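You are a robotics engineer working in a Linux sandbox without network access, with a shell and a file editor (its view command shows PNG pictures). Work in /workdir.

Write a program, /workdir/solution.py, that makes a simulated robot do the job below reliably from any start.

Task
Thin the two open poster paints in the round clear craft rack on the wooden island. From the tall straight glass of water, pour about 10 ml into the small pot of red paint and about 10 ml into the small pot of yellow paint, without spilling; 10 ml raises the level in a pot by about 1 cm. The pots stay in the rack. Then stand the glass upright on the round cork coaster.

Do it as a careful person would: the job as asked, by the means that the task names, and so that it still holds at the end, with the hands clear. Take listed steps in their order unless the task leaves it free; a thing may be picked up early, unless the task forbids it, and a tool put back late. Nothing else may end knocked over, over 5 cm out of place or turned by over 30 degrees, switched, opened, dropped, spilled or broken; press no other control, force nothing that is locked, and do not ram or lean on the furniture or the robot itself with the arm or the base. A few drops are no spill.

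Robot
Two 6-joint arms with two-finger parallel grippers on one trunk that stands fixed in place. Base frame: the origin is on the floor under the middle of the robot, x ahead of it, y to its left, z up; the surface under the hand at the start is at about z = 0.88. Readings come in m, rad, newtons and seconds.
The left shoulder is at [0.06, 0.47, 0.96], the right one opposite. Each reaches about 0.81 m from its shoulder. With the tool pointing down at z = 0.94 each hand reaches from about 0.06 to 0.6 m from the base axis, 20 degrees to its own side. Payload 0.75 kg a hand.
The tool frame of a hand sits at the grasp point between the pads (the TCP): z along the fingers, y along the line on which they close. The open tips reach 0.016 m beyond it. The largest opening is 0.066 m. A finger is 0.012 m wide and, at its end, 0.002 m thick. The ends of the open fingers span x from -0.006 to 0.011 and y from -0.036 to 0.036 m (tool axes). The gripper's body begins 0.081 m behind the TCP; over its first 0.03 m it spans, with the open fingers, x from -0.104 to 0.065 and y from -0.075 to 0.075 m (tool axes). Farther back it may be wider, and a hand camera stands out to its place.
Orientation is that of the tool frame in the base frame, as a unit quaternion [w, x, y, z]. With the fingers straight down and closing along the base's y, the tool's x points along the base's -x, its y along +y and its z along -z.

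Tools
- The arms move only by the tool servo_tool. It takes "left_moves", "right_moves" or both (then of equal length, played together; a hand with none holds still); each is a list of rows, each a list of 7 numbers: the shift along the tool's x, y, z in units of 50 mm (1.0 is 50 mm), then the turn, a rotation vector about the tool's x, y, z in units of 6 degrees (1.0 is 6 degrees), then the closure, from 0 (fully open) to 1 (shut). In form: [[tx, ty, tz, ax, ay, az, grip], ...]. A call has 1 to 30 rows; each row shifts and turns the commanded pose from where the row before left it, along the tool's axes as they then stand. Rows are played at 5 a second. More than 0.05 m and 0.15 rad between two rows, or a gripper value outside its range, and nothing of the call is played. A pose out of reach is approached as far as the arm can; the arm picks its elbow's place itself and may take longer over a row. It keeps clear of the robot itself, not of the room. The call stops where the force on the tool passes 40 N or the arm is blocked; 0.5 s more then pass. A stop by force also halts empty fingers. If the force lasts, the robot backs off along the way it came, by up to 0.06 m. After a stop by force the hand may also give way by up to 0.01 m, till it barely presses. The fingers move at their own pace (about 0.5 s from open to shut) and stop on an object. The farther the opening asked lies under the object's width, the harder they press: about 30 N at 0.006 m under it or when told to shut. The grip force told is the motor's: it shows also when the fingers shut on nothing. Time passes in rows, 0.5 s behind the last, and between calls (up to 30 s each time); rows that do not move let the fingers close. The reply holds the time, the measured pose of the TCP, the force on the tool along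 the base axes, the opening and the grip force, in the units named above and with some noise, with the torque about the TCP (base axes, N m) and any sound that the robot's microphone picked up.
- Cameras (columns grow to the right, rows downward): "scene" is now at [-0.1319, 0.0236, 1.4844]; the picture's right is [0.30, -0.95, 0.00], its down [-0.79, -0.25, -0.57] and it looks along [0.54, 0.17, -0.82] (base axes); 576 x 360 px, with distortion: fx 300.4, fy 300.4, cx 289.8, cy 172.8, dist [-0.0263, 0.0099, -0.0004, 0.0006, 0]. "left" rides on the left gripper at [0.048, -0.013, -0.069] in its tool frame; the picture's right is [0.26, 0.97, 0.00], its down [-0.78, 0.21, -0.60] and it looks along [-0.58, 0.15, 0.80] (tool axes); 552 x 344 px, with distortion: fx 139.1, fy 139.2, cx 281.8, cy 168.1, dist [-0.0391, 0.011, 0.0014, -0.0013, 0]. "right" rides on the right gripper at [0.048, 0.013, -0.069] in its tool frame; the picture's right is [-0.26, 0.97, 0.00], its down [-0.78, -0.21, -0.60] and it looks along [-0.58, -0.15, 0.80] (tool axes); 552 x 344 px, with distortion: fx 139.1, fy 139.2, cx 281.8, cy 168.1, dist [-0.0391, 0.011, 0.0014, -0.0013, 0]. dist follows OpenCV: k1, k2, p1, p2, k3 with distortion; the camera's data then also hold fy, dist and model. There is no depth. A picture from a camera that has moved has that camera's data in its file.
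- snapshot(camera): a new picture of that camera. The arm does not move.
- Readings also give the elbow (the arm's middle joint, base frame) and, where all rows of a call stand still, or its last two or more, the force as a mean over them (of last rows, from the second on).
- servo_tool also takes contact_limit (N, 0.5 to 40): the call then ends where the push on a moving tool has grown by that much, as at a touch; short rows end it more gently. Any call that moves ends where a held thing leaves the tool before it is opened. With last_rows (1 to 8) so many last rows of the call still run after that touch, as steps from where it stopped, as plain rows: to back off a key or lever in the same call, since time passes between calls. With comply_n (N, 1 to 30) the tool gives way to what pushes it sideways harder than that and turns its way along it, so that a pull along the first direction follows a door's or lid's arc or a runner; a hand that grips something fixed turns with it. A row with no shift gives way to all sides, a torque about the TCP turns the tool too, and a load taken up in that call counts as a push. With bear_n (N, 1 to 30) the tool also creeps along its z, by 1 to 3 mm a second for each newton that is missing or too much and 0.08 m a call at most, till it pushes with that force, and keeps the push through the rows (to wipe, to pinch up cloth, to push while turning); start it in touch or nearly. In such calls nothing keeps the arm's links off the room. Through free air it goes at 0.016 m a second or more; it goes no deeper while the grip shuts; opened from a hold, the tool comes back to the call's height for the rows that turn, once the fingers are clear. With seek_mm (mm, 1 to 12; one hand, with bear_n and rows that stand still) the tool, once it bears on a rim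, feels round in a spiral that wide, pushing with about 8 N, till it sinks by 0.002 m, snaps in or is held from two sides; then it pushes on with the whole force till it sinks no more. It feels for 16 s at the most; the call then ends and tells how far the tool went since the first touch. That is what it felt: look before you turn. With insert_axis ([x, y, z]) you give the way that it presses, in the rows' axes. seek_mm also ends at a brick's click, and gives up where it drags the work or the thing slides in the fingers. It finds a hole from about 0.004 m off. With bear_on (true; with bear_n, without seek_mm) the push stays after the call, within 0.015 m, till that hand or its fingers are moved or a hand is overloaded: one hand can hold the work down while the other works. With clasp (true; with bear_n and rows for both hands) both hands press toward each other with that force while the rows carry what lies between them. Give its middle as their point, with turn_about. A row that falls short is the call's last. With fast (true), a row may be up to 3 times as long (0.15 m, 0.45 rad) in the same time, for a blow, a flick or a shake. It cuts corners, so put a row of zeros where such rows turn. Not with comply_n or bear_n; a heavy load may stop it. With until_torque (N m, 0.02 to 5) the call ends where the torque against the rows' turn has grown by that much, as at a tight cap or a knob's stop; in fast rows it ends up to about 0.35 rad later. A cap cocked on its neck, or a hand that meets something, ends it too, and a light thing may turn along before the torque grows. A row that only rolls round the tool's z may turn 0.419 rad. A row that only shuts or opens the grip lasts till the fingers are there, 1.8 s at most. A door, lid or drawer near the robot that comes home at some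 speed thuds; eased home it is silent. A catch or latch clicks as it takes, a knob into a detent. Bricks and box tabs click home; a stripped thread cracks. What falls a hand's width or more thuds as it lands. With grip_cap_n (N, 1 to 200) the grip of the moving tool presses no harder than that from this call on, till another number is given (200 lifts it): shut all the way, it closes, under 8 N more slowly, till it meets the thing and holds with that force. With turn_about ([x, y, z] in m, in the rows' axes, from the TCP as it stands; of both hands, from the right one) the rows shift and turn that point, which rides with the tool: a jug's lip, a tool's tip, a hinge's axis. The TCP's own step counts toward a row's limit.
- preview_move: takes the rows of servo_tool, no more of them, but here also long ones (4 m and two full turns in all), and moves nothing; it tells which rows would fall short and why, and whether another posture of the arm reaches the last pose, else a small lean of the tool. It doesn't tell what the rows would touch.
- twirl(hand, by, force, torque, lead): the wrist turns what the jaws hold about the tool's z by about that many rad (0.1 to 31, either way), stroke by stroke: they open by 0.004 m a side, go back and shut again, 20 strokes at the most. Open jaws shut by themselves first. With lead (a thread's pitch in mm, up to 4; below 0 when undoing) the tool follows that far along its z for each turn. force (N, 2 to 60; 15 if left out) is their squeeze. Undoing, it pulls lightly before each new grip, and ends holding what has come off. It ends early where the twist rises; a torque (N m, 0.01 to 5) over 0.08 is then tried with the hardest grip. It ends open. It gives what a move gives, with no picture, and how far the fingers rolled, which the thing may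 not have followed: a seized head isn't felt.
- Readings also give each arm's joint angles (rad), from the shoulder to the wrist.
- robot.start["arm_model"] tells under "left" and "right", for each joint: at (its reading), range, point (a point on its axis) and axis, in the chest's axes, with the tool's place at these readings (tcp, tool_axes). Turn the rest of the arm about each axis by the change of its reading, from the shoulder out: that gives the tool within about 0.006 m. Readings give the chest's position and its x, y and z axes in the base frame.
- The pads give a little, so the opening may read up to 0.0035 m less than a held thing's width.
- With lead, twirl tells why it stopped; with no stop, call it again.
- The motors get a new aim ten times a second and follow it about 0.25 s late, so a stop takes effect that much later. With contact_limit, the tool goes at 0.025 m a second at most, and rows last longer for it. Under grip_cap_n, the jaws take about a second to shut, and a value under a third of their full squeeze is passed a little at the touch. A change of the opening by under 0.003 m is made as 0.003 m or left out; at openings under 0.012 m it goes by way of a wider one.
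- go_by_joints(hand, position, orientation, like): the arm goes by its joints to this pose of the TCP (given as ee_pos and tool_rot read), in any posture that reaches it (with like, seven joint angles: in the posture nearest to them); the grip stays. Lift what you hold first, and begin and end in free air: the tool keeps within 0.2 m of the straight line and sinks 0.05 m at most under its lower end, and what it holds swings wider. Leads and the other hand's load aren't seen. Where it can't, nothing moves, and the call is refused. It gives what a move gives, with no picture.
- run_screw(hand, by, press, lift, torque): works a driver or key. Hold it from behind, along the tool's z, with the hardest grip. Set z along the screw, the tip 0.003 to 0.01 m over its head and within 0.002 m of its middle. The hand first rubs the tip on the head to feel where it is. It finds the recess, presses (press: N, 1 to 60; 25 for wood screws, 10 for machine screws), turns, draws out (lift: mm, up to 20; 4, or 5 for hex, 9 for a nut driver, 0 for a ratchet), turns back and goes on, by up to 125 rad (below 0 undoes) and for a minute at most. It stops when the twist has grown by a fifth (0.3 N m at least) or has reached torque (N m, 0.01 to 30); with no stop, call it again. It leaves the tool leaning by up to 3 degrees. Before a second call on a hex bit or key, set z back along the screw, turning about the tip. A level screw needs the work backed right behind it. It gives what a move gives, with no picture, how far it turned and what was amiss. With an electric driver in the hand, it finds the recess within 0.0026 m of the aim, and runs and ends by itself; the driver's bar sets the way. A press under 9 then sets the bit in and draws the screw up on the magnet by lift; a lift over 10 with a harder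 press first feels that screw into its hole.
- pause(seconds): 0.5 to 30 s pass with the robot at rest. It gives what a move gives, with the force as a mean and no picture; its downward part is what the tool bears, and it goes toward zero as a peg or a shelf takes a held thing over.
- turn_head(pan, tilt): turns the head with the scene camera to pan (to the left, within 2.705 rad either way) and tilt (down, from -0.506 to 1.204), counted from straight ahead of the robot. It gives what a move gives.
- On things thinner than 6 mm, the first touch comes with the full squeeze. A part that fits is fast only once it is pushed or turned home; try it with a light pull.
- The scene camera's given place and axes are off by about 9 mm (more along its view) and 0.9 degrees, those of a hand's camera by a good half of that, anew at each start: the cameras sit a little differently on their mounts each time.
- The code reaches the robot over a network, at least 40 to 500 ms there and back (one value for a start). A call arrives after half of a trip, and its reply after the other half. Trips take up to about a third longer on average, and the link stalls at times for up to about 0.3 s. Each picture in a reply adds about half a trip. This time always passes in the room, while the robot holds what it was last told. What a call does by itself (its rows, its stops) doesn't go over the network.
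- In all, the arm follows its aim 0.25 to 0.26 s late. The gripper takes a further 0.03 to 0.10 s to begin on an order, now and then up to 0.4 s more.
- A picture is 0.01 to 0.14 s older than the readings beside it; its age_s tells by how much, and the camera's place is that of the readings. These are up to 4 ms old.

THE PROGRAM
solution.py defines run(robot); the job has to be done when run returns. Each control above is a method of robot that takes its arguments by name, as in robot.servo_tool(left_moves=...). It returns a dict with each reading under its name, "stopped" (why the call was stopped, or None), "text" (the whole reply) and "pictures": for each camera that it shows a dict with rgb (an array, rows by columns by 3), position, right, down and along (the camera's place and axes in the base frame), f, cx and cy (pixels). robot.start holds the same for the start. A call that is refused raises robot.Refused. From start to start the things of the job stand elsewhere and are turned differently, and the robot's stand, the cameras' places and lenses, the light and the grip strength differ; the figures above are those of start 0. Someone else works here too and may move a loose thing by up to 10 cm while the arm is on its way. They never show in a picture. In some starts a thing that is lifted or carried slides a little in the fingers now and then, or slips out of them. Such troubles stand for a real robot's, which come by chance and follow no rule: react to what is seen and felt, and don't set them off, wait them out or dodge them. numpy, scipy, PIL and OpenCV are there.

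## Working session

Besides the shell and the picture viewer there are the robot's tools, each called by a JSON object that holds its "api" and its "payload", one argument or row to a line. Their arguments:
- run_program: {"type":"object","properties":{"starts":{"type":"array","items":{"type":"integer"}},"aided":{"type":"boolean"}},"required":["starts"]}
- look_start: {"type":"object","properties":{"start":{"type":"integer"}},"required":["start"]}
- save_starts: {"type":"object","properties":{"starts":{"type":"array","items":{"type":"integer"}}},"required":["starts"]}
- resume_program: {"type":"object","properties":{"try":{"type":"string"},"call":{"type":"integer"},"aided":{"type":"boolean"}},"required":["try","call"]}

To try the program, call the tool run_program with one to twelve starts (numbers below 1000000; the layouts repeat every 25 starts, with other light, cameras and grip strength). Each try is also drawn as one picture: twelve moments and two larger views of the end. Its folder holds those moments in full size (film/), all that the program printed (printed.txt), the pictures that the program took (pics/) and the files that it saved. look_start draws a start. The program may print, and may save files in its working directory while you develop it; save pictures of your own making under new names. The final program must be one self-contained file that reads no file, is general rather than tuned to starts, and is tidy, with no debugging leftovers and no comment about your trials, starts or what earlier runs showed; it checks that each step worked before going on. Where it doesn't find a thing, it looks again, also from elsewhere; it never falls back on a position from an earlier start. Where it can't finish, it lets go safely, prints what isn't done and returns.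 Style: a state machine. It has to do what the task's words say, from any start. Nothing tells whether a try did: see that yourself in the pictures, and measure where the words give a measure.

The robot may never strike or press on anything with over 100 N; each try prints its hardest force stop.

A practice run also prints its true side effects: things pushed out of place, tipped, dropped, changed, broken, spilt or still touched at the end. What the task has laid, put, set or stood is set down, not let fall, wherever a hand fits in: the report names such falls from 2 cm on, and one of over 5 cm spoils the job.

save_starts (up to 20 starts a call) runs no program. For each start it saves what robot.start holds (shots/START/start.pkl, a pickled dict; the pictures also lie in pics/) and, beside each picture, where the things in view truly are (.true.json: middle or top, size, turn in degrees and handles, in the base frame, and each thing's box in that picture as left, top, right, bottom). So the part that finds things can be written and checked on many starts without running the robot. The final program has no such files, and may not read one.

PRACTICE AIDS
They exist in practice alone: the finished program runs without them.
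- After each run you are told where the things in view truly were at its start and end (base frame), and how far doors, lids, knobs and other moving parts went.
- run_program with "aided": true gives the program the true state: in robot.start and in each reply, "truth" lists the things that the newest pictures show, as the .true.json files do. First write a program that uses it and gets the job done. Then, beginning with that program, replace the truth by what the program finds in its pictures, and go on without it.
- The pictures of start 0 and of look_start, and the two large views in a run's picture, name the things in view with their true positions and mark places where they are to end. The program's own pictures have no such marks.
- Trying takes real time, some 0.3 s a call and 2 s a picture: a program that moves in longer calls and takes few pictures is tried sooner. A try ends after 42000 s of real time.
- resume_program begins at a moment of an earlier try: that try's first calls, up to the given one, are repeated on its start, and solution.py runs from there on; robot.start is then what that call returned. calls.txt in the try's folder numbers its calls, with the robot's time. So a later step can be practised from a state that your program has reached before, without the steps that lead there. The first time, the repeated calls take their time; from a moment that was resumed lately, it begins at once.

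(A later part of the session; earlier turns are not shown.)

```bash
cd /workdir/dev && cat src/20_kin.py src/30_vision.py src/45_dose.py
```

```text
# ---------------------------------------------------------------- kinematics

SIDE = {"right": 1.0, "left": -1.0}
JOINT_LOW = np.array([-3.05, -1.81, 0.035, -3.05, -1.83, -3.05])
JOINT_HIGH = np.array([3.05, 1.22, 3.10, 3.05, 2.19, 3.05])
UPPER_ARM, ELBOW_BEND, FOREARM, HAND = 0.3058, 0.1958, 0.3, 0.1997
SPARE_REACH = 0.038  # A straighter elbow makes the joints' friction read as a large force.
MOST_OUTREACH = 0.685
PARKED = np.array([0.0, -0.2, 1.15, 0.0, 1.9, 0.0])


def shoulder(hand):
    return np.array([0.06, -0.47 * SIDE[hand], 0.96])


def forward(hand, q):
    """Place and axes of the tool, and places of the wrist and the elbow, for joint angles q."""
    side = SIDE[hand]
    q1, q2, q3, q4, q5, q6 = np.moveaxis(np.asarray(q, float), -1, 0)
    base = about(2, side * q1)
    elbow = shoulder(hand) + UPPER_ARM * (base @ about(1, q2 + ELBOW_BEND))[..., 2]
    forearm = base @ about(1, q2 + q3)
    wrist = elbow + FOREARM * forearm[..., 2]
    axes = forearm @ about(2, side * q4) @ about(1, q5) @ about(2, side * q6)
    return wrist + HAND * axes[..., 2], axes, wrist, elbow


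def inverse(hand, place, axes, flip):
    """Joint angles for a tool pose with the wrist bent to the side `flip`, and the reach left over."""
    side = SIDE[hand]
    v = place - HAND * axes[..., 2] - shoulder(hand)
    reach = norm(v)
    bend = np.arccos(np.clip((reach ** 2 - UPPER_ARM ** 2 - FOREARM ** 2) / (2 * UPPER_ARM * FOREARM), -1, 1))
    swing = np.arctan2(v[..., 1], v[..., 0])
    lead = np.arctan2(FOREARM * np.sin(bend), UPPER_ARM + FOREARM * np.cos(bend))
    q2 = np.arctan2(norm(v[..., :2]), v[..., 2]) - lead - ELBOW_BEND
    q3 = bend + ELBOW_BEND
    m = np.swapaxes(about(2, swing) @ about(1, q2 + q3), -1, -2) @ axes
    q4 = np.arctan2(flip * m[..., 1, 2], flip * m[..., 0, 2])
    q5 = flip * np.arccos(np.clip(m[..., 2, 2], -1, 1))
    q6 = np.arctan2(flip * m[..., 2, 1], -flip * m[..., 2, 0])
    return np.stack([side * swing, q2, q3, side * q4, q5, side * q6], -1), UPPER_ARM + FOREARM - reach


def outreach(q):
    """How far out from the shoulder the elbow and the tool are, which is what loads the shoulder."""
    q2, q3, q4, q5 = np.moveaxis(q, -1, 0)[1:5]
    elbow = UPPER_ARM * np.sin(q2 + ELBOW_BEND)
    hand = np.sin(q2 + q3) * np.cos(q5) + np.cos(q2 + q3) * np.sin(q5) * np.cos(q4)
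    return elbow, elbow + FOREARM * np.sin(q2 + q3) + HAND * hand


def handy(q, spare):
    """Whether a posture leaves room for corrections: off the joint stops, the wrist bent, the elbow not straight."""
    inside = ((q > JOINT_LOW + 0.15) & (q < JOINT_HIGH - 0.15)).all(-1)
    return inside & (np.abs(q[..., 4]) > 0.28) & (spare > SPARE_REACH) & (outreach(q)[1] < MOST_OUTREACH)


def drawn_in(hand, place, axes):
    """A tool place, moved level towards the shoulder as far as it takes to keep the elbow bent."""
    v = place - HAND * axes[..., 2] - shoulder(hand)
    allowed = np.sqrt(np.maximum((UPPER_ARM + FOREARM - SPARE_REACH - 0.001) ** 2 - v[..., 2] ** 2, 0))
    return place - unit(across(v, UP)) * np.maximum(norm(v[..., :2]) - allowed, 0)[..., None]


def side_grip_axes(azimuth, pitch):
    """Tool axes with the fingers towards an azimuth, pitched down, and the camera above them."""
    return about(2, azimuth) @ about(1, np.pi / 2 + pitch) @ about(2, np.pi)


# ---------------------------------------------------------------- cameras

def sample(image, uv):
    """Values of a picture at fractional pixel places."""
    if image.ndim == 3:
        return np.stack([sample(image[..., c], uv) for c in range(image.shape[2])], -1)
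    return map_coordinates(image, [uv[..., 1], uv[..., 0]], order=1, mode="nearest")


def smooth(image, sigma):
    return cv2.GaussianBlur(image.astype(np.float32), (0, 0), sigma)


def peaks(profiles, offsets):
    """Place and height of the highest point of each profile, finer than the samples."""
    i = np.clip(profiles.argmax(1), 1, len(offsets) - 2)
    a, b, c = (profiles[np.arange(len(profiles)), i + k] for k in (-1, 0, 1))
    fraction = np.clip(0.5 * (a - c) / np.minimum(a - 2 * b + c, -1e-9), -1, 1)
    return offsets[i] + (offsets[1] - offsets[0]) * fraction, b


class View:
    """A picture with its camera. The rows of `axes` are the picture's right, down and along."""

    def __init__(self, picture, place=None, axes=None, hidden=None):
        self.picture, self.rgb, self.hidden = picture, picture["rgb"], hidden
        self.place = np.array(picture["position"], float) if place is None else place
        self.axes = np.array([picture[k] for k in ("right", "down", "along")], float) if axes is None else axes

    def moved(self, shift, rotation):
        return View(self.picture, self.place + shift, self.axes @ turn(rotation).T)

    def behind(self, mask):
        return View(self.picture, self.place, self.axes, np.maximum(self.hidden, mask))

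    def project(self, points):
        p = self.picture
        d = (points - self.place) @ self.axes.T
        x, y = (np.clip(d[..., i] / np.maximum(d[..., 2], 1e-3), -2.5, 2.5) for i in (0, 1))
        k1, k2, p1, p2 = p["dist"][:4]
        r2 = x * x + y * y
        k = 1 + k1 * r2 + k2 * r2 * r2
        return np.stack([p["cx"] + p["f"] * (x * k + 2 * p1 * x * y + p2 * (r2 + 2 * x * x)),
                         p["cy"] + p["fy"] * (y * k + p1 * (r2 + 2 * y * y) + 2 * p2 * x * y)], -1)

    def shows(self, points, border=2):
        uv = self.project(points)
        inside = ((uv > border) & (uv < np.array(self.rgb.shape[1::-1]) - 1 - border)).all(-1)
        return inside if self.hidden is None else inside & (sample(self.hidden, uv) < 0.5)

    def read(self, image, points):
        return sample(image, self.project(points))

    def normals(self, points, tangents):
        """Pixel places of points on a curve, and the curve's normals in the picture."""
        uv = self.project(points)
        t = unit(self.project(points + 1e-4 * tangents) - uv)
        return uv, np.stack([t[..., 1], -t[..., 0]], -1)


def best_spot(score, centre, reach, step):
    """The spot on a level plane round `centre` that scores highest, searched coarsely and then finely."""
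    for half, spacing in ((reach, step), (step, step / 4)):
        dx, dy = (np.arange(-r, r + spacing / 2, spacing) for r in np.broadcast_to(half, 2))
        spots = centre + grid(dx, dy, [0.0])
        scores = np.concatenate([score(part) for part in np.array_split(spots, len(spots) // 2000 + 1)])
        centre = spots[scores.argmax()]
    return centre, scores.max()


def ring(radius, count=24):
    return circle(np.zeros(3), UP, radius, count)[0]


# ---------------------------------------------------------------- finding things on the table

WORK_MIDDLE, WORK_REACH = np.array([0.48, -0.05, TABLE]), (0.32, 0.48)


def paintness(rgb, colour):
    """How much each pixel has the colour of a paint, from 0 to 1."""
    r, g, b = np.moveaxis(rgb.astype(np.float32), -1, 0)
    excess = r - g - np.maximum(g - b, 0) if colour == "red" else g - b - 1.5 * np.abs(0.86 * r - g)
    return np.clip(excess / (r + 15), 0, 1)


def paleness(view, centre=WORK_MIDDLE, reach=0.3):
    """How much paler than the table's wood each pixel is: about 0 for wood, 0.5 for cork, 1 for grey."""
    r, g, b = np.moveaxis(smooth(view.rgb, 0.7) + 6, -1, 0)
    blueness = np.log(b / r)
    spots = centre + grid(*[np.linspace(-reach, reach, 40)] * 2, [0.0])
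    values = view.read(blueness, spots[view.shows(spots)])
    wood = np.median(values[values < np.percentile(values, 10) + 0.35])
    return (blueness - wood) / max(-wood, 0.5)


def find_pot(view, colour, centre, reach):
    paint = smooth(paintness(view.rgb, colour), 0.6)
    inside, outside = np.vstack([ring(0.016, 12), ring(0.008, 4)]), ring(0.027)
    outside = outside[outside @ unit(across(centre - view.place, UP)) > -0.01]
    spot, score = best_spot(lambda s: view.read(paint, s[:, None] + inside).mean(1)
                            - view.read(paint, s[:, None] + outside).mean(1),
                            at_height(centre, POT_TOP - 0.004), reach, 0.006)
    return at_height(spot, POT_TOP), score


def find_rack_yaw(view, yellow):
    """The rack's turn, from the white lids of the closed pots beside the yellow one, and how clearly they show."""
    rgb = smooth(view.rgb, 0.6)
    white = rgb.min(2) / np.percentile(rgb.min(2), 99)
    trials = grid(np.arange(-40, 40.1, 1) * DEG, *[np.arange(-0.003, 0.0031, 0.0015)] * 2)
    lids = (RACK_LIDS - RACK_YELLOW) @ np.swapaxes(about(2, trials[:, 0]), 1, 2) + at_height(yellow, LID_TOP)
    lids[..., :2] += trials[:, None, 1:]
    contrast = view.read(white, lids[:, :, None] + ring(0.0165)) - view.read(white, lids[:, :, None] + ring(0.0225))
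    scores = contrast.mean((1, 2))
    return trials[scores.argmax(), 0], scores.max()


def find_rack(view):
    """The mouths of the two open pots and the rack's turn, or None."""
    red, red_score = find_pot(view, "red", WORK_MIDDLE, WORK_REACH)
    yellow, yellow_score = find_pot(view, "yellow", red, 0.18)
    if min(red_score, yellow_score) < 0.2 or not 0.1 < norm(red - yellow) < 0.18:
        return None
    yaw, lid_score = find_rack_yaw(view, yellow)
    note("rack", red_score, yellow_score, lid_score, yaw)
    return ({"red": red, "yellow": yellow}, yaw) if lid_score > 0.1 else None


def find_glass(view, pivot):
    """The foot of the standing glass, known by the grey water low down and the dark line of its rim, and a score."""
    pale = np.clip(paleness(view) / 0.5, 0, 1)
    light = np.log(smooth(view.rgb.mean(2), 0.6) + 20)
    rim, tangents = circle(GLASS_HEIGHT * UP, UP, RIM_RADIUS, 20)
    arc = heading(np.linspace(-1.2, 1.2, 5))

    def zone(feet, radius, low, high):
        """Paleness on the near arc, the two sides and the far arc of a piece of upright cylinder."""
        away = unit(across(feet - view.place, UP))
        frames = np.stack([away, np.cross(UP, away), np.broadcast_to(UP, away.shape)], 1)
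        side = np.outer(np.linspace(0.008, 0.04, 5), UP)
        outline = np.vstack([low * UP - radius * arc, side + [0, radius, 0], side - [0, radius, 0],
                             high * UP + radius * arc])
        return view.read(pale, feet[:, None] + outline @ frames).reshape(len(feet), 4, -1).mean(2)

    def rim_line(feet):
        uv, n = view.normals(feet[:, None] + rim, tangents)
        flanks = np.minimum(sample(light, uv + 2 * n), sample(light, uv - 2 * n))
        return np.tanh((flanks - sample(light, uv)) / 0.06).mean(1)

    def score(feet):
        inside, outside = zone(feet, 0.022, 0.008, 0.038), zone(feet, 0.038, 0.0, 0.06)
        scores = 0.5 * (inside.mean(1) + inside.min(1)) - outside.mean(1)
        scores *= view.shows(feet + 0.03 * UP) & (norm((feet - pivot)[:, :2]) > RACK_RADIUS + 0.02)
        likely = scores > 0.25
        lines = [rim_line(feet[likely] + shift) for shift in grid(*[(-0.002, 0.002)] * 2, (-0.006, 0, 0.006))]
        scores[likely] += 0.3 * np.max(lines, 0)
        return scores

    return best_spot(score, WORK_MIDDLE, WORK_REACH, 0.005)


def water_shows(view, rim, axis):
    """Whether there is grey water where a glass with this rim would have it."""
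    points = circle(rim - (GLASS_HEIGHT - 0.03) * axis, axis, 0.015, 12)[0]
    return np.median(view.read(paleness(view, at_height(rim, TABLE)), points)) > 0.25


def find_coaster(view, pivot):
    """The middle of the coaster's top, a disc of cork with wood round it, and the share of its edge that shows."""
    pale = smooth(paleness(view), 0.7)
    cork = np.clip(pale / 0.25, 0, 1) * np.clip((0.85 - pale) / 0.2, 0, 1)
    wood = np.clip(1 - pale / 0.25, 0, 1)

    def score(spots):
        middle, edge, beyond = (spots[:, None] + ring(r, 32) for r in (0.03, 0.046, 0.055))
        fits = view.read(cork, edge) * view.read(wood, beyond) * (1 - view.read(wood, middle))
        share = ((fits - view.read(wood, edge)) * (view.shows(beyond) & view.shows(edge))).mean(1)
        return share * (norm((spots - pivot)[:, :2]) > RACK_RADIUS + 0.02)

    return best_spot(score, at_height(WORK_MIDDLE, COASTER_TOP), WORK_REACH, 0.006)


def bare_spots(view):
    """Places where the table is bare wood all round a standing glass."""
    wood = paleness(view) < 0.2
    spots = grid(np.arange(0.2, 0.66, 0.02), np.arange(-0.36, 0.3, 0.02), [TABLE])
    around = np.vstack([ring(0.02, 6), ring(0.04, 12), ring(0.06), [[-0.085, 0, 0]]])
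    points = spots[:, None] + around
    return spots[((view.read(wood.astype(np.float32), points) > 0.5) & view.shows(points)).all(1)]


# ---------------------------------------------------------------- dosing, in millilitres

DOSE, PORTION, LEAST_PORTION = 9.7, 2.8, 1.0
ML_PER_RISE = 1e6 * np.pi * POT_BORE ** 2
TILT_PER_ML = 0.125 * DEG
REST_TILT, LAST_PEAK, LARGEST_STEP = 66.5 * DEG, 86 * DEG, 2.2 * DEG
GUESSES = 6000


def bell(x, width):
    return np.exp(-0.5 * (x / width) ** 2) / (2.5 * width)


class Dose:
    """How much water a pot has got, and how far to tip the glass for the next portion.

    A trickle scatters in drops, so the water goes in short gushes: the glass is tipped to a peak
    and straight back. A gush grows with how far the peak lies beyond the tilt at which the glass
    begins to run. That tilt is unknown, and the pot's neck hides the last third of the rise, so
    many guesses are carried along and those that fit the pictures are kept (a particle filter).
    """

    def __init__(self, dry):
        self.dry, self.peak, self.rng = dry, 70.5 * DEG, np.random.default_rng(0)
        self.onset = (75 + self.noise(3.5)) * DEG
        self.gush = 2.0 * np.exp(self.noise(0.2))
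        self.hidden_from = 6.3 + self.noise(0.8)
        self.amounts = np.zeros(GUESSES)

    def noise(self, width):
        return width * self.rng.normal(size=GUESSES)

    def given(self):
        return self.amounts.mean()

    def enough(self):
        return self.given() > DOSE - LEAST_PORTION

    def over(self):
        return self.enough() or self.peak > LAST_PEAK

    def portions(self, peak):
        beyond = np.maximum(peak - self.onset - TILT_PER_ML * self.amounts, 0)
        return self.gush * (beyond / (3 * DEG)) ** 1.7

    def unsettle(self, angle):
        """The glass has been moved, so its tilt is known less well than before."""
        self.onset = self.onset + self.noise(angle)

    def read(self, level):
        """Keeps the guesses that fit a reading. A thin layer reads too high, and a hidden level shows a false edge or none."""
        amounts = self.amounts
        hidden = amounts > self.hidden_from
        edgeless = np.where(hidden, np.clip((amounts - 5) / 8, 0.05, 0.7), 0.01)
        if level.depth is None:
            fit = edgeless
        else:
            rise = ML_PER_RISE * (self.dry.depth - level.depth)
            film = 0.5 * np.minimum(amounts / 0.3, 1) * np.exp(-amounts / 2)
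            true, false = bell(rise - amounts - film, np.where(amounts < 0.1, 0.3, 0.55)), bell(rise - np.clip(amounts - 2, 0, 5.5), 1.2)
            fit = (1 - edgeless) * (true + np.where(hidden, 0.7, 0.06) * (false - true)) + 0.004
        lighter = level.shade - self.dry.shade - 0.17 * np.maximum(amounts - 4.7, 0)
        fit = fit * (bell(lighter, np.interp(amounts, [3, 6], [0.1, 0.22])) + 0.03)
        kept = self.rng.choice(GUESSES, GUESSES, p=fit / fit.sum())
        self.onset, self.gush, self.hidden_from, self.amounts = (
            guesses[kept] for guesses in (self.onset, self.gush, self.hidden_from, amounts))

    def next_tilts(self):
        """The tilts, one for each row, that tip the next portion out. It is counted at once."""
        missing = DOSE - self.given()
        wanted = missing / np.ceil(missing / PORTION)
        for self.peak in np.arange(self.peak + LARGEST_STEP, REST_TILT + DEG, -0.1 * DEG):
            portions = self.portions(self.peak)
            if portions.mean() < wanted and np.percentile(portions, 90) < wanted + 1:
                break
        self.unsettle(np.where(self.rng.random(GUESSES) < 0.03, 1.2, 0.07) * DEG)
        self.amounts = self.amounts + self.portions(self.peak + self.noise(0.2 * DEG)) * np.exp(self.noise(0.2))
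        rising, falling = np.arange(self.peak, REST_TILT, -2.1 * DEG)[::-1], np.arange(self.peak, REST_TILT, -6 * DEG)
        return np.r_[rising, falling, REST_TILT]
```

```bash
cd /workdir/dev && cat src/32_close.py
```

```text
# ---------------------------------------------------------------- measuring with a hand's camera

def camera_place(hand):
    """About where a hand's camera sits in the tool's frame."""
    return np.array([0.048, 0.013 * SIDE[hand], -0.069])


def finger_edges():
    """Points on those edges of the open fingers that the camera sees, and their tangents, in the tool's frame."""
    root, tip, tip_top, tip_out, back = np.array([[-22.65, 38.8, -45], [-0.95, 33, 16.75], [8.65, 33, 16.75],
                                                  [8.65, 35.85, 16.75], [16.3, 50.75, -20]]) * 1e-3
    points, tangents = [], []
    for side in (1, -1):
        for a, b, shares in ((root, tip, np.linspace(0, 0.96, 24)), (tip, tip_top, np.linspace(0.3, 0.7, 6)),
                             (tip_out, back, np.linspace(0.1, 1, 12))):
            points.append((a + shares[:, None] * (b - a)) * [1, side, 1])
            tangents.append(np.tile(side * unit(b - a) * [1, side, 1], (len(shares), 1)))
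    return np.vstack(points), np.vstack(tangents)


def fit_mount(view):
    """Corrects a view that is given in the tool's frame until the open fingers lie where the picture shows them."""
    bright = smooth(view.rgb.max(2), 0.7)
    light = np.log(bright + 20)
    points, tangents = finger_edges()
    shifts = grid(*[np.arange(-0.0144, 0.0145, 0.0012)] * 3)
    uv, n = view.normals(points[::2] - shifts[:, None], tangents[::2])
    contrast = np.clip(sample(light, uv + 2.5 * n) - sample(light, uv - 2.5 * n), -0.6, 0.6).mean(1)
    error = np.r_[shifts[contrast.argmax()] * 1e3, 0, 0, 0]

    def corrected(e):
        return view.moved(e[:3] * 1e-3, e[3:] * 1e-2)

    for width in (5, 3, 2):
        uv, n = corrected(error).normals(points, tangents)
        seen, strength = edges_along(bright, uv, n, width)
        error = least_squares(lambda e: np.r_[((corrected(e).project(points) - seen) * n).sum(1) * (strength > 12) / 0.3,
                                              e[:3] / 5, e[3:] / 0.6], error, loss="soft_l1").x
    return corrected(error)


def finger_mask(view):
    """The pixels that the fingers cover, for a view given in the tool's frame."""
    mask = np.zeros(view.rgb.shape[:2], np.uint8)
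    outline = np.array([[-40, 43, -60], [-23, 35, -45], [-1, 29.5, 17], [9, 29.5, 17], [10, 36, 17], [26, 58, -45]])
    for side in (1, -1):
        uv = view.project(outline * [1e-3, side * 1e-3, 1e-3])
        corners = [[side * 2000, uv[-1, 1]], [side * 2000, 2000], [uv[0, 0], 2000]]
        cv2.fillPoly(mask, [np.vstack([uv, corners]).astype(np.int32)], 1)
    return mask.astype(np.float32)


def edges_along(image, uv, normals, width, either_way=False):
    """Where the picture rises (or changes) most steeply along each normal, within a width in pixels, and by how much."""
    offsets = np.linspace(-width, width, 21)
    places, step = uv[:, None] + offsets[:, None] * normals[:, None], 0.75 * normals[:, None]
    rise = sample(image, places + step) - sample(image, places - step)
    offset, strength = peaks(np.abs(rise) if either_way else rise, offsets)
    return uv + offset[:, None] * normals, strength


class Edges:
    """Which way the edges and lines of a picture run, whether they are light or dark."""

    def __init__(self, view):
        gy, gx = np.gradient(np.log(smooth(view.rgb, 0.7) + 25), axis=(0, 1))
        energy = (gx * gx + gy * gy).mean(2) + 0.025 ** 2
        self.view, self.blurred = view, {}
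        self.field = np.dstack([(gx * gx - gy * gy).mean(2) / energy, (2 * gx * gy).mean(2) / energy])

    def agreement(self, points, tangents, blur):
        """From -1 to 1: how well the picture's edges run along curves, at each of their points."""
        if blur not in self.blurred:
            self.blurred[blur] = smooth(self.field, blur)
        uv, n = self.view.normals(points, tangents)
        a, b = np.moveaxis(sample(self.blurred[blur], uv), -1, 0)
        return a * (n[..., 0] ** 2 - n[..., 1] ** 2) + 2 * b * n[..., 0] * n[..., 1]


def glass_outline(eye, rims, axes, count):
    """Points and tangents of glasses seen from `eye`: 2 * count on the rim, count on the sides, count on the water's foot."""
    rims, axes = rims[:, None], axes[:, None]
    towards = across(eye - rims, axes)
    e1, e2 = unit(towards), np.cross(axes, unit(towards))
    t = np.linspace(0, 2 * np.pi, 2 * count, endpoint=False)[:, None]
    rim, along = rims + RIM_RADIUS * (np.cos(t) * e1 + np.sin(t) * e2), np.cos(t) * e2 - np.sin(t) * e1
    rim += 0.0008 * np.tile([1, -1], count)[:, None] * unit(np.cross(along, rim - eye))
    graze = np.minimum(RIM_RADIUS / norm(towards), 0.99)[..., None]
    outward = graze * e1 + np.repeat([1, -1], count // 2)[:, None] * np.sqrt(1 - graze ** 2) * e2
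    sides = rims + RIM_RADIUS * outward - np.tile(0.008 + 0.125 * np.linspace(0, 1, count // 2) ** 1.5, 2)[:, None] * axes
    t = np.linspace(-1.3, 1.3, count)[:, None]
    foot = rims - WATER_FOOT * axes + WATER_RADIUS * (np.cos(t) * e1 + np.sin(t) * e2)
    return (np.concatenate([rim, sides, foot], 1),
            np.concatenate([along, np.broadcast_to(axes, sides.shape), np.cos(t) * e2 - np.sin(t) * e1], 1))


def fit_glass(view, pose, reach, steps, spread, foot_share):
    """The middle of the glass's rim, its axis, and how well the picture agrees with that outline.

    `pose` turns rows of numbers into rims and axes. The numbers are searched within `reach`
    in `steps` and then refined; `spread` tells how far from zero each is expected to lie.
    """
    edges, rng = Edges(view), np.random.default_rng(0)

    def agreement(rims, axes, blur, count):
        """A rim seen edge-on is a mere line, and to a camera that looks into the glass its sides do not show."""
        agree, sight = edges.agreement(*glass_outline(view.place, rims, axes, count), blur), view.place - rims
        rim = agree[:, :2 * count].mean(1) * np.clip((unit(sight) * axes).sum(1) / 0.14, 0, 1)
        share = 0.35 * np.clip(2 * norm(across(sight, axes)) / GLASS_RADIUS - 2.2, 0, 1)
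        sides, foot = agree[:, 2 * count:3 * count].mean(1), agree[:, 3 * count:].mean(1)
        return (1 - foot_share) * ((1 - share) * rim + share * sides) + foot_share * foot

    def best(trials, blur, count, keep):
        parts = np.array_split(trials, len(trials) // 3000 + 1)
        scores = np.concatenate([agreement(*pose(part), blur, count) for part in parts])
        return trials[np.argsort(0.01 * ((trials / spread) ** 2).sum(1) - scores)[:keep]]

    trials = best(grid(*[np.arange(-(r // s), r // s + 1) * s for r, s in zip(reach, steps)]), 2.5, 14, 40)
    for k, (blur, keep) in enumerate(((2.0, 30), (1.5, 20), (1.2, 15), (1.2, 10), (1.2, 10), (1.2, 10))):
        trials = np.repeat(trials, 400 // len(trials), 0)
        trials = best(trials + 0.5 * 0.7 ** k * np.array(steps) * rng.normal(size=trials.shape), blur, 32, keep)
    rims, axes = pose(np.median(trials, 0)[None])
    return rims[0], axes[0], agreement(rims, axes, 1.2, 32)[0]


def fit_standing_glass(view, rim, axis, reach, lean=6.5 * DEG):
    ahead = unit(across(rim - view.place, UP))
    frame, step = np.array([ahead, np.cross(UP, ahead), UP]), 0.025 * norm(rim - view.place)
    within = (reach, reach, min(reach, 0.02), lean, lean)
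    return fit_glass(view, lambda x: (rim + x[:, :3] @ frame, unit(axis + x[:, 3:] @ frame[:2])),
                     within, (1.6 * step, step, step, 3 * DEG, 3 * DEG), within, foot_share=0.2)


def fit_held_glass(view, rim, axis, share=1.0):
    """For a view in the tool's frame. Between the pads the glass can slide two ways and swing about their line."""
    def pose(x):
        axes = unit(about(1, x[:, 2]) @ axis + np.outer(x[:, 3], [0, 1, 0]))
        shifts = np.column_stack([np.zeros(len(x)), x[:, 4], x[:, 1]])
        return across(rim, axis) + (rim @ axis + x[:, :1]) * axes + shifts, axes

    return fit_glass(view, pose, share * np.array([0.024, 0.012, 48 * DEG, 0, 0]), (0.0015, 0.002, 2 * DEG, 1.5 * DEG, 0.001),
                     (0.015, 0.005, 30 * DEG, 2 * DEG, 0.0015), foot_share=0.0)


def glass_mask(view, rim, axis):
    """The pixels that a glass covers."""
    ends = np.vstack([circle(rim - depth * axis, axis, GLASS_RADIUS + 0.001, 24)[0] for depth in (0, GLASS_HEIGHT)])
    mask = np.zeros(view.rgb.shape[:2], np.uint8)
    cv2.fillConvexPoly(mask, cv2.convexHull(np.round(view.project(ends)).astype(np.int32)), 1)
    return mask.astype(np.float32)


def find_coaster_below(view, centre, reach):
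    """The middle of the coaster from close by, and a score.

    It is found by the cork's speckles, which stand out against the wood's streaks, and then placed by its edge.
    """
    colours = np.log(smooth(view.rgb, 0.6) + 20)
    gy, gx = np.gradient(smooth(np.log(view.rgb.sum(2) + 40.0), 0.6))
    xx, xy, yy = (smooth(product, 1.4) for product in (gx * gx, gx * gy, gy * gy))
    speckle = 0.5 * np.log(np.maximum(xx + yy - np.hypot(xx - yy, 2 * xy), 1e-8))
    brown = (np.abs(paleness(view, centre) - 0.3) < 0.55).astype(np.float32)
    edges, (edge, tangents) = Edges(view), circle(np.zeros(3), UP, COASTER_RADIUS, 36)
    arcs = ring(COASTER_RADIUS, 96).reshape(16, 6, 3)

    def corkness(spots):
        middle, inner, on, outer = (spots[:, None] + share * edge for share in (0.65, 0.88, 1.0, 1.2))
        step = np.minimum(view.read(speckle, middle), view.read(speckle, inner)) - view.read(speckle, outer)
        fits = view.read(brown, inner) * (np.tanh(step / 0.7) + 0.5 * edges.agreement(on, tangents, 1.2))
        seen = view.shows(inner) & view.shows(outer)
        return (fits * seen).sum(1) / (seen.sum(1) + 12)

    def contrast(spots):
        inner, outer = (view.read(colours, spots[:, None, None] + share * arcs).mean(2) for share in (0.968, 1.032))
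        return np.tanh(norm(inner - outer) / 0.25).sum(1)

    spot, score = best_spot(corkness, centre, reach, 0.005)
    arcs = arcs[(view.shows(spot + 0.84 * arcs) & view.shows(spot + 1.16 * arcs)).all(1)]
    return (best_spot(contrast, spot, 0.018, 0.002)[0] if len(arcs) > 2 else spot), score


def table_margin(view, spot):
    """How far the table's wood reaches from a spot towards the robot, up to 0.08."""
    backs = np.arange(0, 0.081, 0.004)
    points = spot + grid(-backs, np.linspace(-0.1, 0.1, 41), [0.0]).reshape(len(backs), -1, 3)
    seen = view.shows(points)
    wood = (view.read(paleness(view, spot), points) < 0.55) & seen
    return backs[(wood.sum(1) + 1 < 0.25 * seen.sum(1)) | (backs == backs[-1])][0]


def pot_outline(eye, mouth, axis):
    """A pot as seen from `eye`: 46 points on its outline, 26 on the far and 10 on the near edge of its mouth, tangents, weights."""
    height = (eye - mouth) @ axis
    towards = across(eye - mouth, axis)
    distance = norm(towards)

    def radial(angles):
        return np.outer(np.cos(angles), towards / distance) + np.outer(np.sin(angles), np.cross(axis, towards) / distance)

    angles = np.linspace(0.9, 2 * np.pi - 0.9, 36)
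    bulge, slope = POT_RADIUS - POT_NECK, np.full(len(angles), 0.5)
    for _ in range(6):
        radius, drop = POT_NECK + bulge * np.cos(slope), POT_SHOULDER * (1 - np.sin(slope))
        slope = np.arctan2(POT_SHOULDER * np.maximum(radius - distance * np.cos(angles), 0), bulge * (height + drop))
    shoulder_points = radius[:, None] * radial(angles) - np.outer(drop, axis)
    shoulder_normals = unit(POT_SHOULDER * np.cos(slope)[:, None] * radial(angles) + np.outer(bulge * np.sin(slope), axis))
    sides = radial(np.repeat([1, -1], 5) * np.arccos(min(POT_RADIUS / distance, 1)))
    side_points = POT_RADIUS * sides - np.outer(np.tile(np.linspace(POT_SHOULDER, 0.03, 5), 2), axis)
    edge = radial(np.linspace(1.0, 2 * np.pi + 1.0, 36, endpoint=False))
    points = mouth + np.vstack([shoulder_points, side_points, POT_MOUTH * edge])
    tangents = np.vstack([np.cross(np.vstack([shoulder_normals, sides]), points[:46] - eye), np.cross(edge, axis)])
    return points, unit(tangents), np.r_[slope > 0.02, np.ones(46)]


def fit_pot(view, colour, mouth, up, reach=0.0):
    """Middle of a pot's mouth, the pot's axis, and about the share of its outline in view that was found."""
    paint = smooth(paintness(view.rgb, colour), 0.6)
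    light = np.log(smooth(view.rgb[..., 0], 0.6) + 15)
    outer, far, near = slice(0, 46), slice(46, 72), slice(72, None)

    def outline(middle, axis):
        points, tangents, weight = pot_outline(view.place, middle, axis)
        uv, n = view.normals(points, tangents)
        return points, uv, n * np.sign(((uv - view.project(middle)) * n).sum(1, keepdims=True)), weight

    expected = mouth
    for half in (reach, reach / 3, reach / 9) if reach else ():
        points, uv, n, weight = outline(mouth, up)
        shifts = grid(*[np.linspace(-half, half, 15)] * 2, np.linspace(-1, 1, 11) * min(half, 0.014))
        step = n * max(2.0, 30 * half / norm(mouth - view.place))
        uv = view.project(points + shifts[:, None])
        fits = np.hstack([sample(paint, uv[:, outer] - step[outer]) - sample(paint, uv[:, outer] + step[outer]),
                          np.tanh((sample(light, uv[:, far] + unit(n[far])) - sample(light, uv[:, far] - step[far])) / 0.4)])
        fits = np.where(view.shows(points + shifts[:, None])[:, :far.stop], fits, 0.3) @ weight[:far.stop] / far.stop
        mouth = mouth + shifts[(fits - 0.04 * (norm(mouth + shifts - expected) / reach) ** 2).argmax()]

    def pose(x):
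        return mouth + x[:3] * 1e-3, unit(up + np.r_[x[3:] * 1e-2, 0])

    def misses(x):
        return ((view.project(pot_outline(view.place, *pose(x))[0]) - seen) * n).sum(1)

    x = np.zeros(5)
    for width in (4, 2.5, 2):
        points, uv, n, weight = outline(*pose(x))
        seen, strength = edges_along(light, uv, n, width)
        seen[outer], strength[outer] = edges_along(-paint, uv[outer], n[outer], width)
        seen[near], strength[near] = edges_along(3 * light, uv[near], n[near], width + 1, either_way=True)
        weight = weight * (strength > 0.11) * view.shows(points, width)
        x = least_squares(lambda x: np.r_[misses(x) * weight / 0.4, x[2] / 6, x[3:] / 3], x, loss="soft_l1").x
    return (*pose(x), (weight @ (np.abs(misses(x)) < 1)) / (view.shows(points).sum() + 12))


Level = namedtuple("Level", "depth shade")
Level.__doc__ = "How far under a pot's mouth the dark band of its far wall ends, if it does, and how light that band is."


def read_wall(view, mouth, up):
    """The level in a pot, or None if its far wall is hidden. The band ends at the liquid and pales as the pot fills."""
    sight = mouth - view.place
    ahead, angles = unit(across(sight, up)), np.linspace(-0.5, 0.5, 21)[:, None]
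    under_neck = (POT_BORE - POT_MOUTH) * -(sight @ up) / (sight @ ahead + POT_MOUTH)
    depths = np.arange(under_neck - 0.0005, 0.0175, 0.0001)
    wall = mouth + POT_BORE * (np.cos(angles) * ahead + np.sin(angles) * np.cross(up, ahead))
    wall = wall[:, None] - depths[:, None] * up
    wall = wall[view.shows(wall[:, len(depths) // 3])]
    if len(wall) < 7:
        return None
    light = np.percentile(view.read(smooth(np.log(view.rgb.sum(2) + 40.0), 0.4), wall), 30, axis=0)
    shade = np.minimum.accumulate(light)
    ends = np.flatnonzero(light - shade > 0.12)
    return Level(depths[ends[0]], shade[ends[0]]) if len(ends) else Level(None, shade[-1])
```

```bash
cd /workdir/dev && cat src/40_plan.py; cat sub.py; cat cyc.py; cat pots.py; cat rel.py; ls /workdir /workdir/tries 2>/dev/null | tail -40
```

```text
# ---------------------------------------------------------------- planning

GRIP_PITCH, GRIP_UNDER_RIM, GRIP_DEPTH = 12 * DEG, 0.04, 0.003
POUR_TILT, READY_TILT, CARRY_TILT, HOVER_TILT = 77 * DEG, 62 * DEG, 58 * DEG, 55 * DEG
LIP_BACK = 0.006
HOVER_UP, LIFT, STAND_OFF = 0.12, 0.1, 0.07
ROUTE_MARGIN, MOST_TWIST, AXES_ERROR = 0.045, 0.4, 3 * DEG

Hold = namedtuple("Hold", "rim axis")
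Hold.__doc__ = "The middle of the glass's rim and the glass's axis, in the tool's frame."
Stance = namedtuple("Stance", "azimuth flip before above score")
Stance.__doc__ = "A way to take or set down the glass, with the postures at the stand-off and over the spot."
Pour = namedtuple("Pour", "azimuth spin height flip hover score")
Pour.__doc__ = "A way to pour: where the glass points, how it is spun on its axis, the lip's height over the pot."

_GRIP_AXES = side_grip_axes(0.0, GRIP_PITCH)
USUAL_HOLD = Hold(_GRIP_AXES.T @ [-GRIP_DEPTH, 0, GRIP_UNDER_RIM], _GRIP_AXES.T @ UP)


def slid(before, now):
    return norm(now.rim - before.rim) > 0.003 or angle_between(now.axis, before.axis) > 4 * DEG


def fit_to_pour(hold):
    """Whether the glass still sits in the fingers nearly as it is meant to."""
    under_rim = hold.rim @ hold.axis
    return (angle_between(hold.axis, USUAL_HOLD.axis) < 10 * DEG and 0.03 < under_rim < 0.052
            and norm(across(hold.rim, hold.axis) - across(USUAL_HOLD.rim, USUAL_HOLD.axis)) < 0.01)


def hand_points(hand, closed_by=0.0):
    """Points on the fingers, the gripper's body, the camera and its bracket, in the tool's frame."""
    fingers = ((16, -1, 9, 36), (5, -5, 11, 39), (-5, -9, 13, 43), (-20, -14, 17, 50), (-33, -19, 25, 56),
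               (-45, -23, 24, 58), (-60, -20, 18, 58))
    points = [(x, s * (y - closed_by), z) for z, x0, x1, y in fingers for x in (x0, x1) for s in (1, -1)]
    points += [(x, y, z) for x in (-17, 15) for y in (-75, 75) for z in (-72, -95)]
    points += [(x, 13 * SIDE[hand] + y, z) for x, z in ((52, -60), (63, -72)) for y in (-10, 10)]
    points += [(x, y, z) for x, z in ((-105, -108), (-99, -90), (-75, -130), (-60, -85)) for y in (-28, 0, 28)]
    return np.array(points) * 1e-3


def glass_points(hold):
    depths = (0.0, 0.012, 0.024, 0.036, 0.048, 0.06, 0.075, 0.1, GLASS_HEIGHT)
    return np.vstack([circle(hold.rim - d * hold.axis, hold.axis, GLASS_RADIUS, 20)[0] for d in depths])


def post_distance(points, centre, radius, top):
    """Distance from an upright cylinder that stands on the table."""
    out, over = norm(points[..., :2] - centre[:2]) - radius, points[..., 2] - top
    return np.hypot(np.maximum(out, 0), np.maximum(over, 0)) + np.minimum(np.maximum(out, over), 0)


class World:
    """Where the things were last seen. Pots are given by their mouths, the glass by its foot.

    The head's camera and each arm have errors of their own, so `shift` moves everything
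    together to where a hand's camera finds one of the things.
    """

    def __init__(self, pots, rack_yaw):
        self.pots, self.glass, self.coaster = pots, None, None
        self.rack_axes = about(2, rack_yaw)
        self.pivot = at_height(pots["yellow"] - self.rack_axes @ RACK_YELLOW, TABLE)
        self.offset = np.zeros(3)

    def shift(self, by):
        self.offset, self.pivot = self.offset + by, self.pivot + by
        self.pots = {colour: pot + by for colour, pot in self.pots.items()}
        self.glass, self.coaster = (None if thing is None else thing + by for thing in (self.glass, self.coaster))

    def distance(self, points, without=()):
        """Distance from the nearest obstacle. What lies beyond the things of the job counts as one."""
        points = points - self.offset[2] * UP
        x, y, z = np.moveaxis(points, -1, 0)
        far = 0.1 + max(thing[0] for thing in (self.pivot, self.glass, self.coaster) if thing is not None)
        before_divider = RACK_DIVIDER - (points - self.pivot) @ self.rack_axes[:, 0]
        parts = [z - TABLE,
                 np.maximum(z - TRUNK_TOP, x - self.offset[0] - TRUNK_FRONT),
                 np.maximum(z - LOOSE_LID_TOP, self.pivot[1] + RACK_RADIUS + 0.02 - y),
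                 np.maximum(z - TALL_THINGS_TOP, far - x),
                 post_distance(points, self.pivot, RACK_RADIUS, RACK_FRONT_TOP),
                 np.maximum(post_distance(points, self.pivot, RACK_RADIUS, RACK_WALL_TOP), before_divider),
                 np.maximum(post_distance(points, self.pivot, RACK_RADIUS + 0.004, RACK_CONTENTS_TOP),
                            before_divider + 0.01)]
        parts += [post_distance(points, self.pivot + self.rack_axes @ lid, POT_RADIUS, LID_TOP) for lid in RACK_LIDS]
        parts += [post_distance(points, pot, POT_BORE, POT_TOP) for colour, pot in self.pots.items()
                  if colour not in without]
        if self.glass is not None and "glass" not in without:
            parts.append(post_distance(points, self.glass, GLASS_RADIUS, TABLE + GLASS_HEIGHT))
        return np.min(parts, 0)

    def clearance(self, hand, q, hold=None, without=()):
        """Least distance of the arm, and of the glass if it is held, from the obstacles."""
        place, axes, wrist, elbow = forward(hand, q)
        points = hand_points(hand) if hold is None else np.vstack([hand_points(hand, 3), glass_points(hold)])
        tool = self.distance(place[..., None, :] + points @ np.swapaxes(axes, -1, -2), without) - AXES_ERROR * norm(points)
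        spine = [wrist + f * (place - wrist) for f in (0.35, 0.18)]
        spine += [wrist + f * (elbow - wrist) for f in (0.0, 0.15, 0.3, 0.5, 0.75)]
        return np.minimum(tool.min(-1), self.distance(np.stack(spine, -2), without).min(-1) - 0.04)


def glass_frame(hold):
    """Axes of the held glass in the tool's frame: z along the glass, x the way the fingers point."""
    ahead = unit(across(UP, hold.axis))
    return np.column_stack([ahead, np.cross(hold.axis, ahead), hold.axis])


def standing_pose(hold, foot, azimuth):
    """Tool pose that has the held glass upright with its foot at a given place."""
    axes = about(2, azimuth) @ glass_frame(hold).T
    return foot + GLASS_HEIGHT * UP - axes @ hold.rim, axes


def stand_off(place, azimuth, distance):
    """A place on the slightly falling line along which the fingers come to the glass."""
    return place + distance * (0.45 * UP - heading(azimuth))


def pouring_pose(hold, mouth, azimuth, spin, height, up=UP):
    """Tool pose that has the glass at the tilt for pouring, its lip over the near half of a pot's mouth."""
    swing = turn_onto(UP, up) @ about(2, azimuth)
    tipped = swing @ about(1, POUR_TILT)
    rim = mouth + np.multiply.outer(height, up) - LIP_BACK * swing[..., 0] - GLASS_RADIUS * tipped[..., 0]
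    axes = tipped @ about(2, spin) @ glass_frame(hold).T
    return rim - axes @ hold.rim, axes


def tilt_of(hold, axes, up=UP):
    return angle_between(axes @ hold.axis, up)


def twist_of(hold, axes):
    """The share of the glass's weight that tries to swing it about the line between the pads."""
    return np.abs((np.cross(axes @ hold.axis, UP) * axes[..., 1]).sum(-1))


def roll_for(hold, axes, tilt, up=UP):
    """The least roll about the tool's z that gives the glass a tilt."""
    a, u = hold.axis, up @ axes
    rolled = np.arctan2(u[..., 0] * a[1] - u[..., 1] * a[0], u[..., 0] * a[0] + u[..., 1] * a[1])
    cosine = (np.cos(tilt) - a[2] * u[..., 2]) / (norm(a[:2]) * norm(u[..., :2]))
    return np.sign(rolled) * np.arccos(np.clip(cosine, -1, 1)) - rolled


def tilted(hold, axes, tilt, up=UP):
    return axes @ about(2, roll_for(hold, axes, tilt, up))


def raised(hand, hold, place, axes, height):
    """A place on the way up from a pouring pose: straight up, then also back, which keeps the pot in the picture."""
    if height <= 0.02:
        return place + height * UP
    back = 0.5 * unit(across(axes[..., 2], UP)) + 0.3 * unit(across(axes @ hold.axis, UP))
    return drawn_in(hand, place + height * UP - (height - 0.02) * back, axes)


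def past_finger(hand, place, axes, point):
    """How far a point lies on the open side of the lower finger's edge, as the hand's camera sees it."""
    eye, local = camera_place(hand), np.einsum("...i,...ij->...j", point - place, axes)
    local[..., 1], side = np.abs(local[..., 1]), np.sign(local[..., 1:2])
    eye = eye * np.concatenate([np.ones_like(side), side, np.ones_like(side)], -1)
    return ((local - eye) * unit(np.cross([0.024, 0.055, -0.045] - eye, [0.009, 0.033, 0.016] - eye))).sum(-1)


def plan_pours(world, hand, hold, colour):
    """The ways in which a hand can pour into a pot, the best first. The camera, which sits off centre, is on the low side."""
    spins, heights = SIDE[hand] * np.arange(70, 91, 5) * DEG, np.arange(0.012, 0.031, 0.003)
    azimuth, spin, height, flip = grid(np.arange(-120, 121, 4) * DEG, spins, heights, (1, -1)).T
    mouth = world.pots[colour]
    place, axes = pouring_pose(hold, mouth, azimuth, spin, height)
    poses = ((0, READY_TILT), (0, POUR_TILT), (0, POUR_TILT + 4 * DEG), (0.04, READY_TILT), (HOVER_UP, HOVER_TILT))
    q, spare = inverse(hand, np.stack([raised(hand, hold, place, axes, rise) for rise, _ in poses]),
                       np.stack([tilted(hold, axes, tilt) for _, tilt in poses]), flip)
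    shown = past_finger(hand, place, tilted(hold, axes, READY_TILT), mouth)
    usable = np.flatnonzero(handy(q, spare).all(0) & (np.abs(q - q[0]) < 1).all((0, 2)) & (shown > 0.008))
    q, spare, place, axes, shown = q[:, usable], spare[0, usable], place[usable], axes[usable], shown[usable]
    room = world.clearance(hand, q, hold, without=(colour, "glass"))
    room = np.minimum(room[:4].min(0), room[4] - 0.02)
    score = (np.minimum(room, 0.003) - 0.4 * (height[usable] - 0.012) + 0.007 - 0.008 * twist_of(hold, axes)
             - 0.3 * np.maximum(0.018 - shown, 0) - 0.1 * np.maximum(0.06 - spare, 0)
             - 0.1 * np.maximum(outreach(q[0])[1] - 0.63, 0) - 0.005 * np.maximum(0.6 - np.abs(q[0, :, 4]), 0))
    ways = [Pour(azimuth[i], spin[i], height[i], flip[i], hover, s)
            for i, hover, s, r in zip(usable, q[4], score, room) if r > 0]
    return sorted(ways, key=lambda way: -way.score)


def plan_stances(world, hand, hold, foot):
    """The ways in which a hand can take the glass from a spot or set it down there, the best first."""
    azimuth, flip = grid(np.arange(-120, 121, 5) * DEG, (1, -1)).T
    place, axes = standing_pose(hold, foot, azimuth)
    places = np.stack([place, stand_off(place, azimuth, STAND_OFF), place + LIFT * UP])
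    q, spare = inverse(hand, places, np.stack([axes] * 3), flip)
    usable = np.flatnonzero(handy(q, spare).all(0) & (np.abs(q - q[0]) < 1).all((0, 2)))
    room = world.clearance(hand, q[:, usable], without=("glass",)).min(0) + 0.005
    score = (np.minimum(room, 0.024) + 0.3 * np.clip(room - 0.024, 0, 0.02) - 0.02 * np.maximum(0.6 - np.abs(q[0, usable, 4]), 0)
             - 0.1 * np.maximum(0.06 - spare[0, usable], 0))
    ways = [Stance(azimuth[i], flip[i], q[1, i], q[2, i], s) for i, s, r in zip(usable, score, room) if r > 0.006]
    return sorted(ways, key=lambda way: -way.score)


def effort(a, b):
    """How long the way between two postures is. Bending the wrist over to its other side counts extra."""
    return norm((a - b) * [1.5, 1.5, 1.0, 0.6, 0.8, 0.5]) + 1.0 * (a[..., 4] * b[..., 4] < 0)


def same_winding(a, b):
    """Whether the wrist gets from one posture to the other without turning the glass over."""
    return abs(a[3] + a[5] - b[3] - b[5]) < np.pi


def plan_route(world, hand, hold, start, goal):
    """Postures that lead from start to goal on straight lines in joint space, or None."""
    ends = np.stack([start, goal])
    end_places, end_room = forward(hand, ends)[0], world.clearance(hand, ends, hold)
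    if hold is not None:
        end_axes = forward(hand, ends)[1]
        most_tilt = max(CARRY_TILT, tilt_of(hold, end_axes).max() + DEG)
        most_twist = max(MOST_TWIST, twist_of(hold, end_axes).max() + 0.03)

    def free(a, b):
        a, b = np.broadcast_arrays(np.atleast_2d(a), np.atleast_2d(b))
        q = a[:, None] + np.linspace(0, 1, 22)[1:-1, None] * (b - a)[:, None]
        places, axes = forward(hand, q)[:2]
        ok = np.ones(len(q), bool)
        if hold is not None:
            ok = ((tilt_of(hold, axes) < most_tilt) & (twist_of(hold, axes) < most_twist)).all(1)
        near_ends = (end_room - 0.008 + 0.2 * norm(places[ok][:, :, None] - end_places)).min(-1)
        ok[ok] = (world.clearance(hand, q[ok], hold) > np.minimum(near_ends, ROUTE_MARGIN)).all(1)
        return ok

    if free(start, goal)[0]:
        return [goal]
    rng = np.random.default_rng(0)
    for spread in (0.12, 0.25, 0.5):
        vias = start + rng.uniform(-0.1, 1.1, (1000, 1)) * (goal - start) + spread * rng.normal(size=(1000, 6))
        vias -= [0, 0.15, 0.1, 0, 0, 0]
        vias = vias[((vias > JOINT_LOW + 0.15) & (vias < JOINT_HIGH - 0.15)).all(1)
                    & (vias[:, 2] > 0.95) & (vias[:, 2] < 2.5) & (np.abs(vias[:, 4]) > 0.25)]
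        if hold is not None:
            axes = forward(hand, vias)[1]
            vias = vias[(tilt_of(hold, axes) < most_tilt) & (twist_of(hold, axes) < most_twist)]
        vias = vias[world.clearance(hand, vias, hold) > ROUTE_MARGIN]
        vias = vias[np.argsort(effort(start, vias) + effort(vias, goal))[:100]]
        out, home = free(start, vias), free(vias, goal)
        if (out & home).any():
            return [vias[out & home][0], goal]
        for via in vias[out][:6]:
            onward = vias[home][free(via, vias[home])]
            if len(onward):
                return [via, onward[0], goal]
    return None


def sub(f,a,b,n=1):
    f='/workdir/dev/src/'+f if not f.startswith('/') else f
    s=open(f).read(); assert s.count(a)>=1,(f,a); assert n==0 or s.count(a)==n,(f,a,s.count(a)); open(f,'w').write(s.replace(a,b))
def cut(f,start,end,new):
    f='/workdir/dev/src/'+f if not f.startswith('/') else f
    s=open(f).read(); i=s.index(start); j=s.index(end,i+1) if end else len(s); open(f,'w').write(s[:i]+new+s[j:])
B,K,V,C,P,A,J='10_base.py','20_kin.py','30_vision.py','32_close.py','40_plan.py','50_arm.py','60_job.py'
import sys,glob,re
for f in sorted(glob.glob('/workdir/runs/%s*/say.txt'%sys.argv[1])):
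    col=None; out=''; way=None; seen=0; first=True
    for l in open(f):
        w=l.replace('[',' ').replace(']',' ').split()
        if len(w)<4: continue
        if w[3]=='way': way=w[4:7]
        if w[3]=='gauge': seen=float(w[-1])
        if w[3]=='play': hand=w[4][0]
        if w[3]=='TROUBLE': out+=' !'+' '.join(w[4:])[:38]+'!'
        if w[3]=='cycle':
            if w[4]!=col: col=w[4]; out+='\n  %s%s h%d:'%(hand,col[0],float(way[2])*1e3+.1)
            out+=' %.1f>%.1f/%d'%(float(w[5]),float(w[6]),float(w[8])*10+.5)+('(%.1f)'%float(w[9]) if float(w[9])>0.7 else '')
            if len(sys.argv)>2: out+='[%.0f %.0f %.0f s%.1f]'%(*map(float,w[12:15]),seen)
        last=w
    print(f.split('/')[-2],'real %s'%last[1],out)
# pots RUNPREFIX : first, last-but-two.. last gauge frames for each pot
__name__="lib"; exec(open("/workdir/dev/gtest.py").read())
n=int(sys.argv[2]) if len(sys.argv)>2 else 190; k=int(sys.argv[3]) if len(sys.argv)>3 else 3; ims=[]
for r in sorted(glob.glob('/workdir/runs/%s*/log.pkl'%sys.argv[1])):
    run=r.split('/')[-2]; F=[f for f in wet(run) if f['kind']=='gauge' and f['cy']]
    for c in('red','yellow'):
        G=[f for f in F if f['cy'][1]==c]
        for f in (G[:1]+(G[:1]*k+G)[-k:] if G else [None]*(k+1)):
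            if f is None: ims.append(np.zeros((n,n,3),np.uint8)); continue
            im=topview(f['v'],f['m'],f['ax'],n,0.032)[0]; cv2.putText(im,'%s %.1f %.1f'%(run[9:],f['cy'][3],f['cy'][6]),(2,14),0,.5,(255,255,255),2); cv2.putText(im,'%s %.1f %.1f'%(run[9:],f['cy'][3],f['cy'][6]),(2,14),0,.5,(0,0,0),1); ims.append(im)
tile(ims,2*k+2)
exec(open('/workdir/dev/lib.py').read())
for r in sorted(sum((glob.glob('/workdir/runs/%s*/log.pkl'%p) for p in sys.argv[1:]),[])):
    run=r.split('/')[-2]; L=load(run); N=[e[1] for e in L if e[0]=='note']; hd=None; P=[]; st=None; lowered=False
    for n in N:
        if n[0]=='STATE': st=n[1]; lowered=False
        if n[0]=='hold': hd=holdof(n)
        if n[0]=='play': P.append(n)
        if n[0]=='lower': lowered=True; k0=len(P)-1
        if n[0]=='rim' and lowered:
            lowered=False; h=P[k0][1]; p0,R0=forward(h,P[k0][3])[:2]; rim0=p0+R0@hd.rim; F=np.column_stack([unit(across(R0[:,2],UP)),np.cross(UP,unit(across(R0[:,2],UP))),UP])
            o=''
            for p in P[k0+1:]:
                a,R=forward(h,p[3])[:2]; o+=' %s g%d'%(np.round((a-p0)@F*1e3).astype(int),p[5]*1e3)
            print(run[9:],st[:5],h[0],'x%.2f'%p0[0],'q5 %.1f'%P[k0][3][4],'lag',np.round(P[k0][4]).astype(int),'tilt',np.round((R0@hd.axis)@F/DEG)[:2].astype(int),o,'moved',np.round((np.array(n[1])*1e-3-rim0)@F*1e3).astype(int))
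/workdir:
dev
pics
runs
shots
solution.py
start0
```

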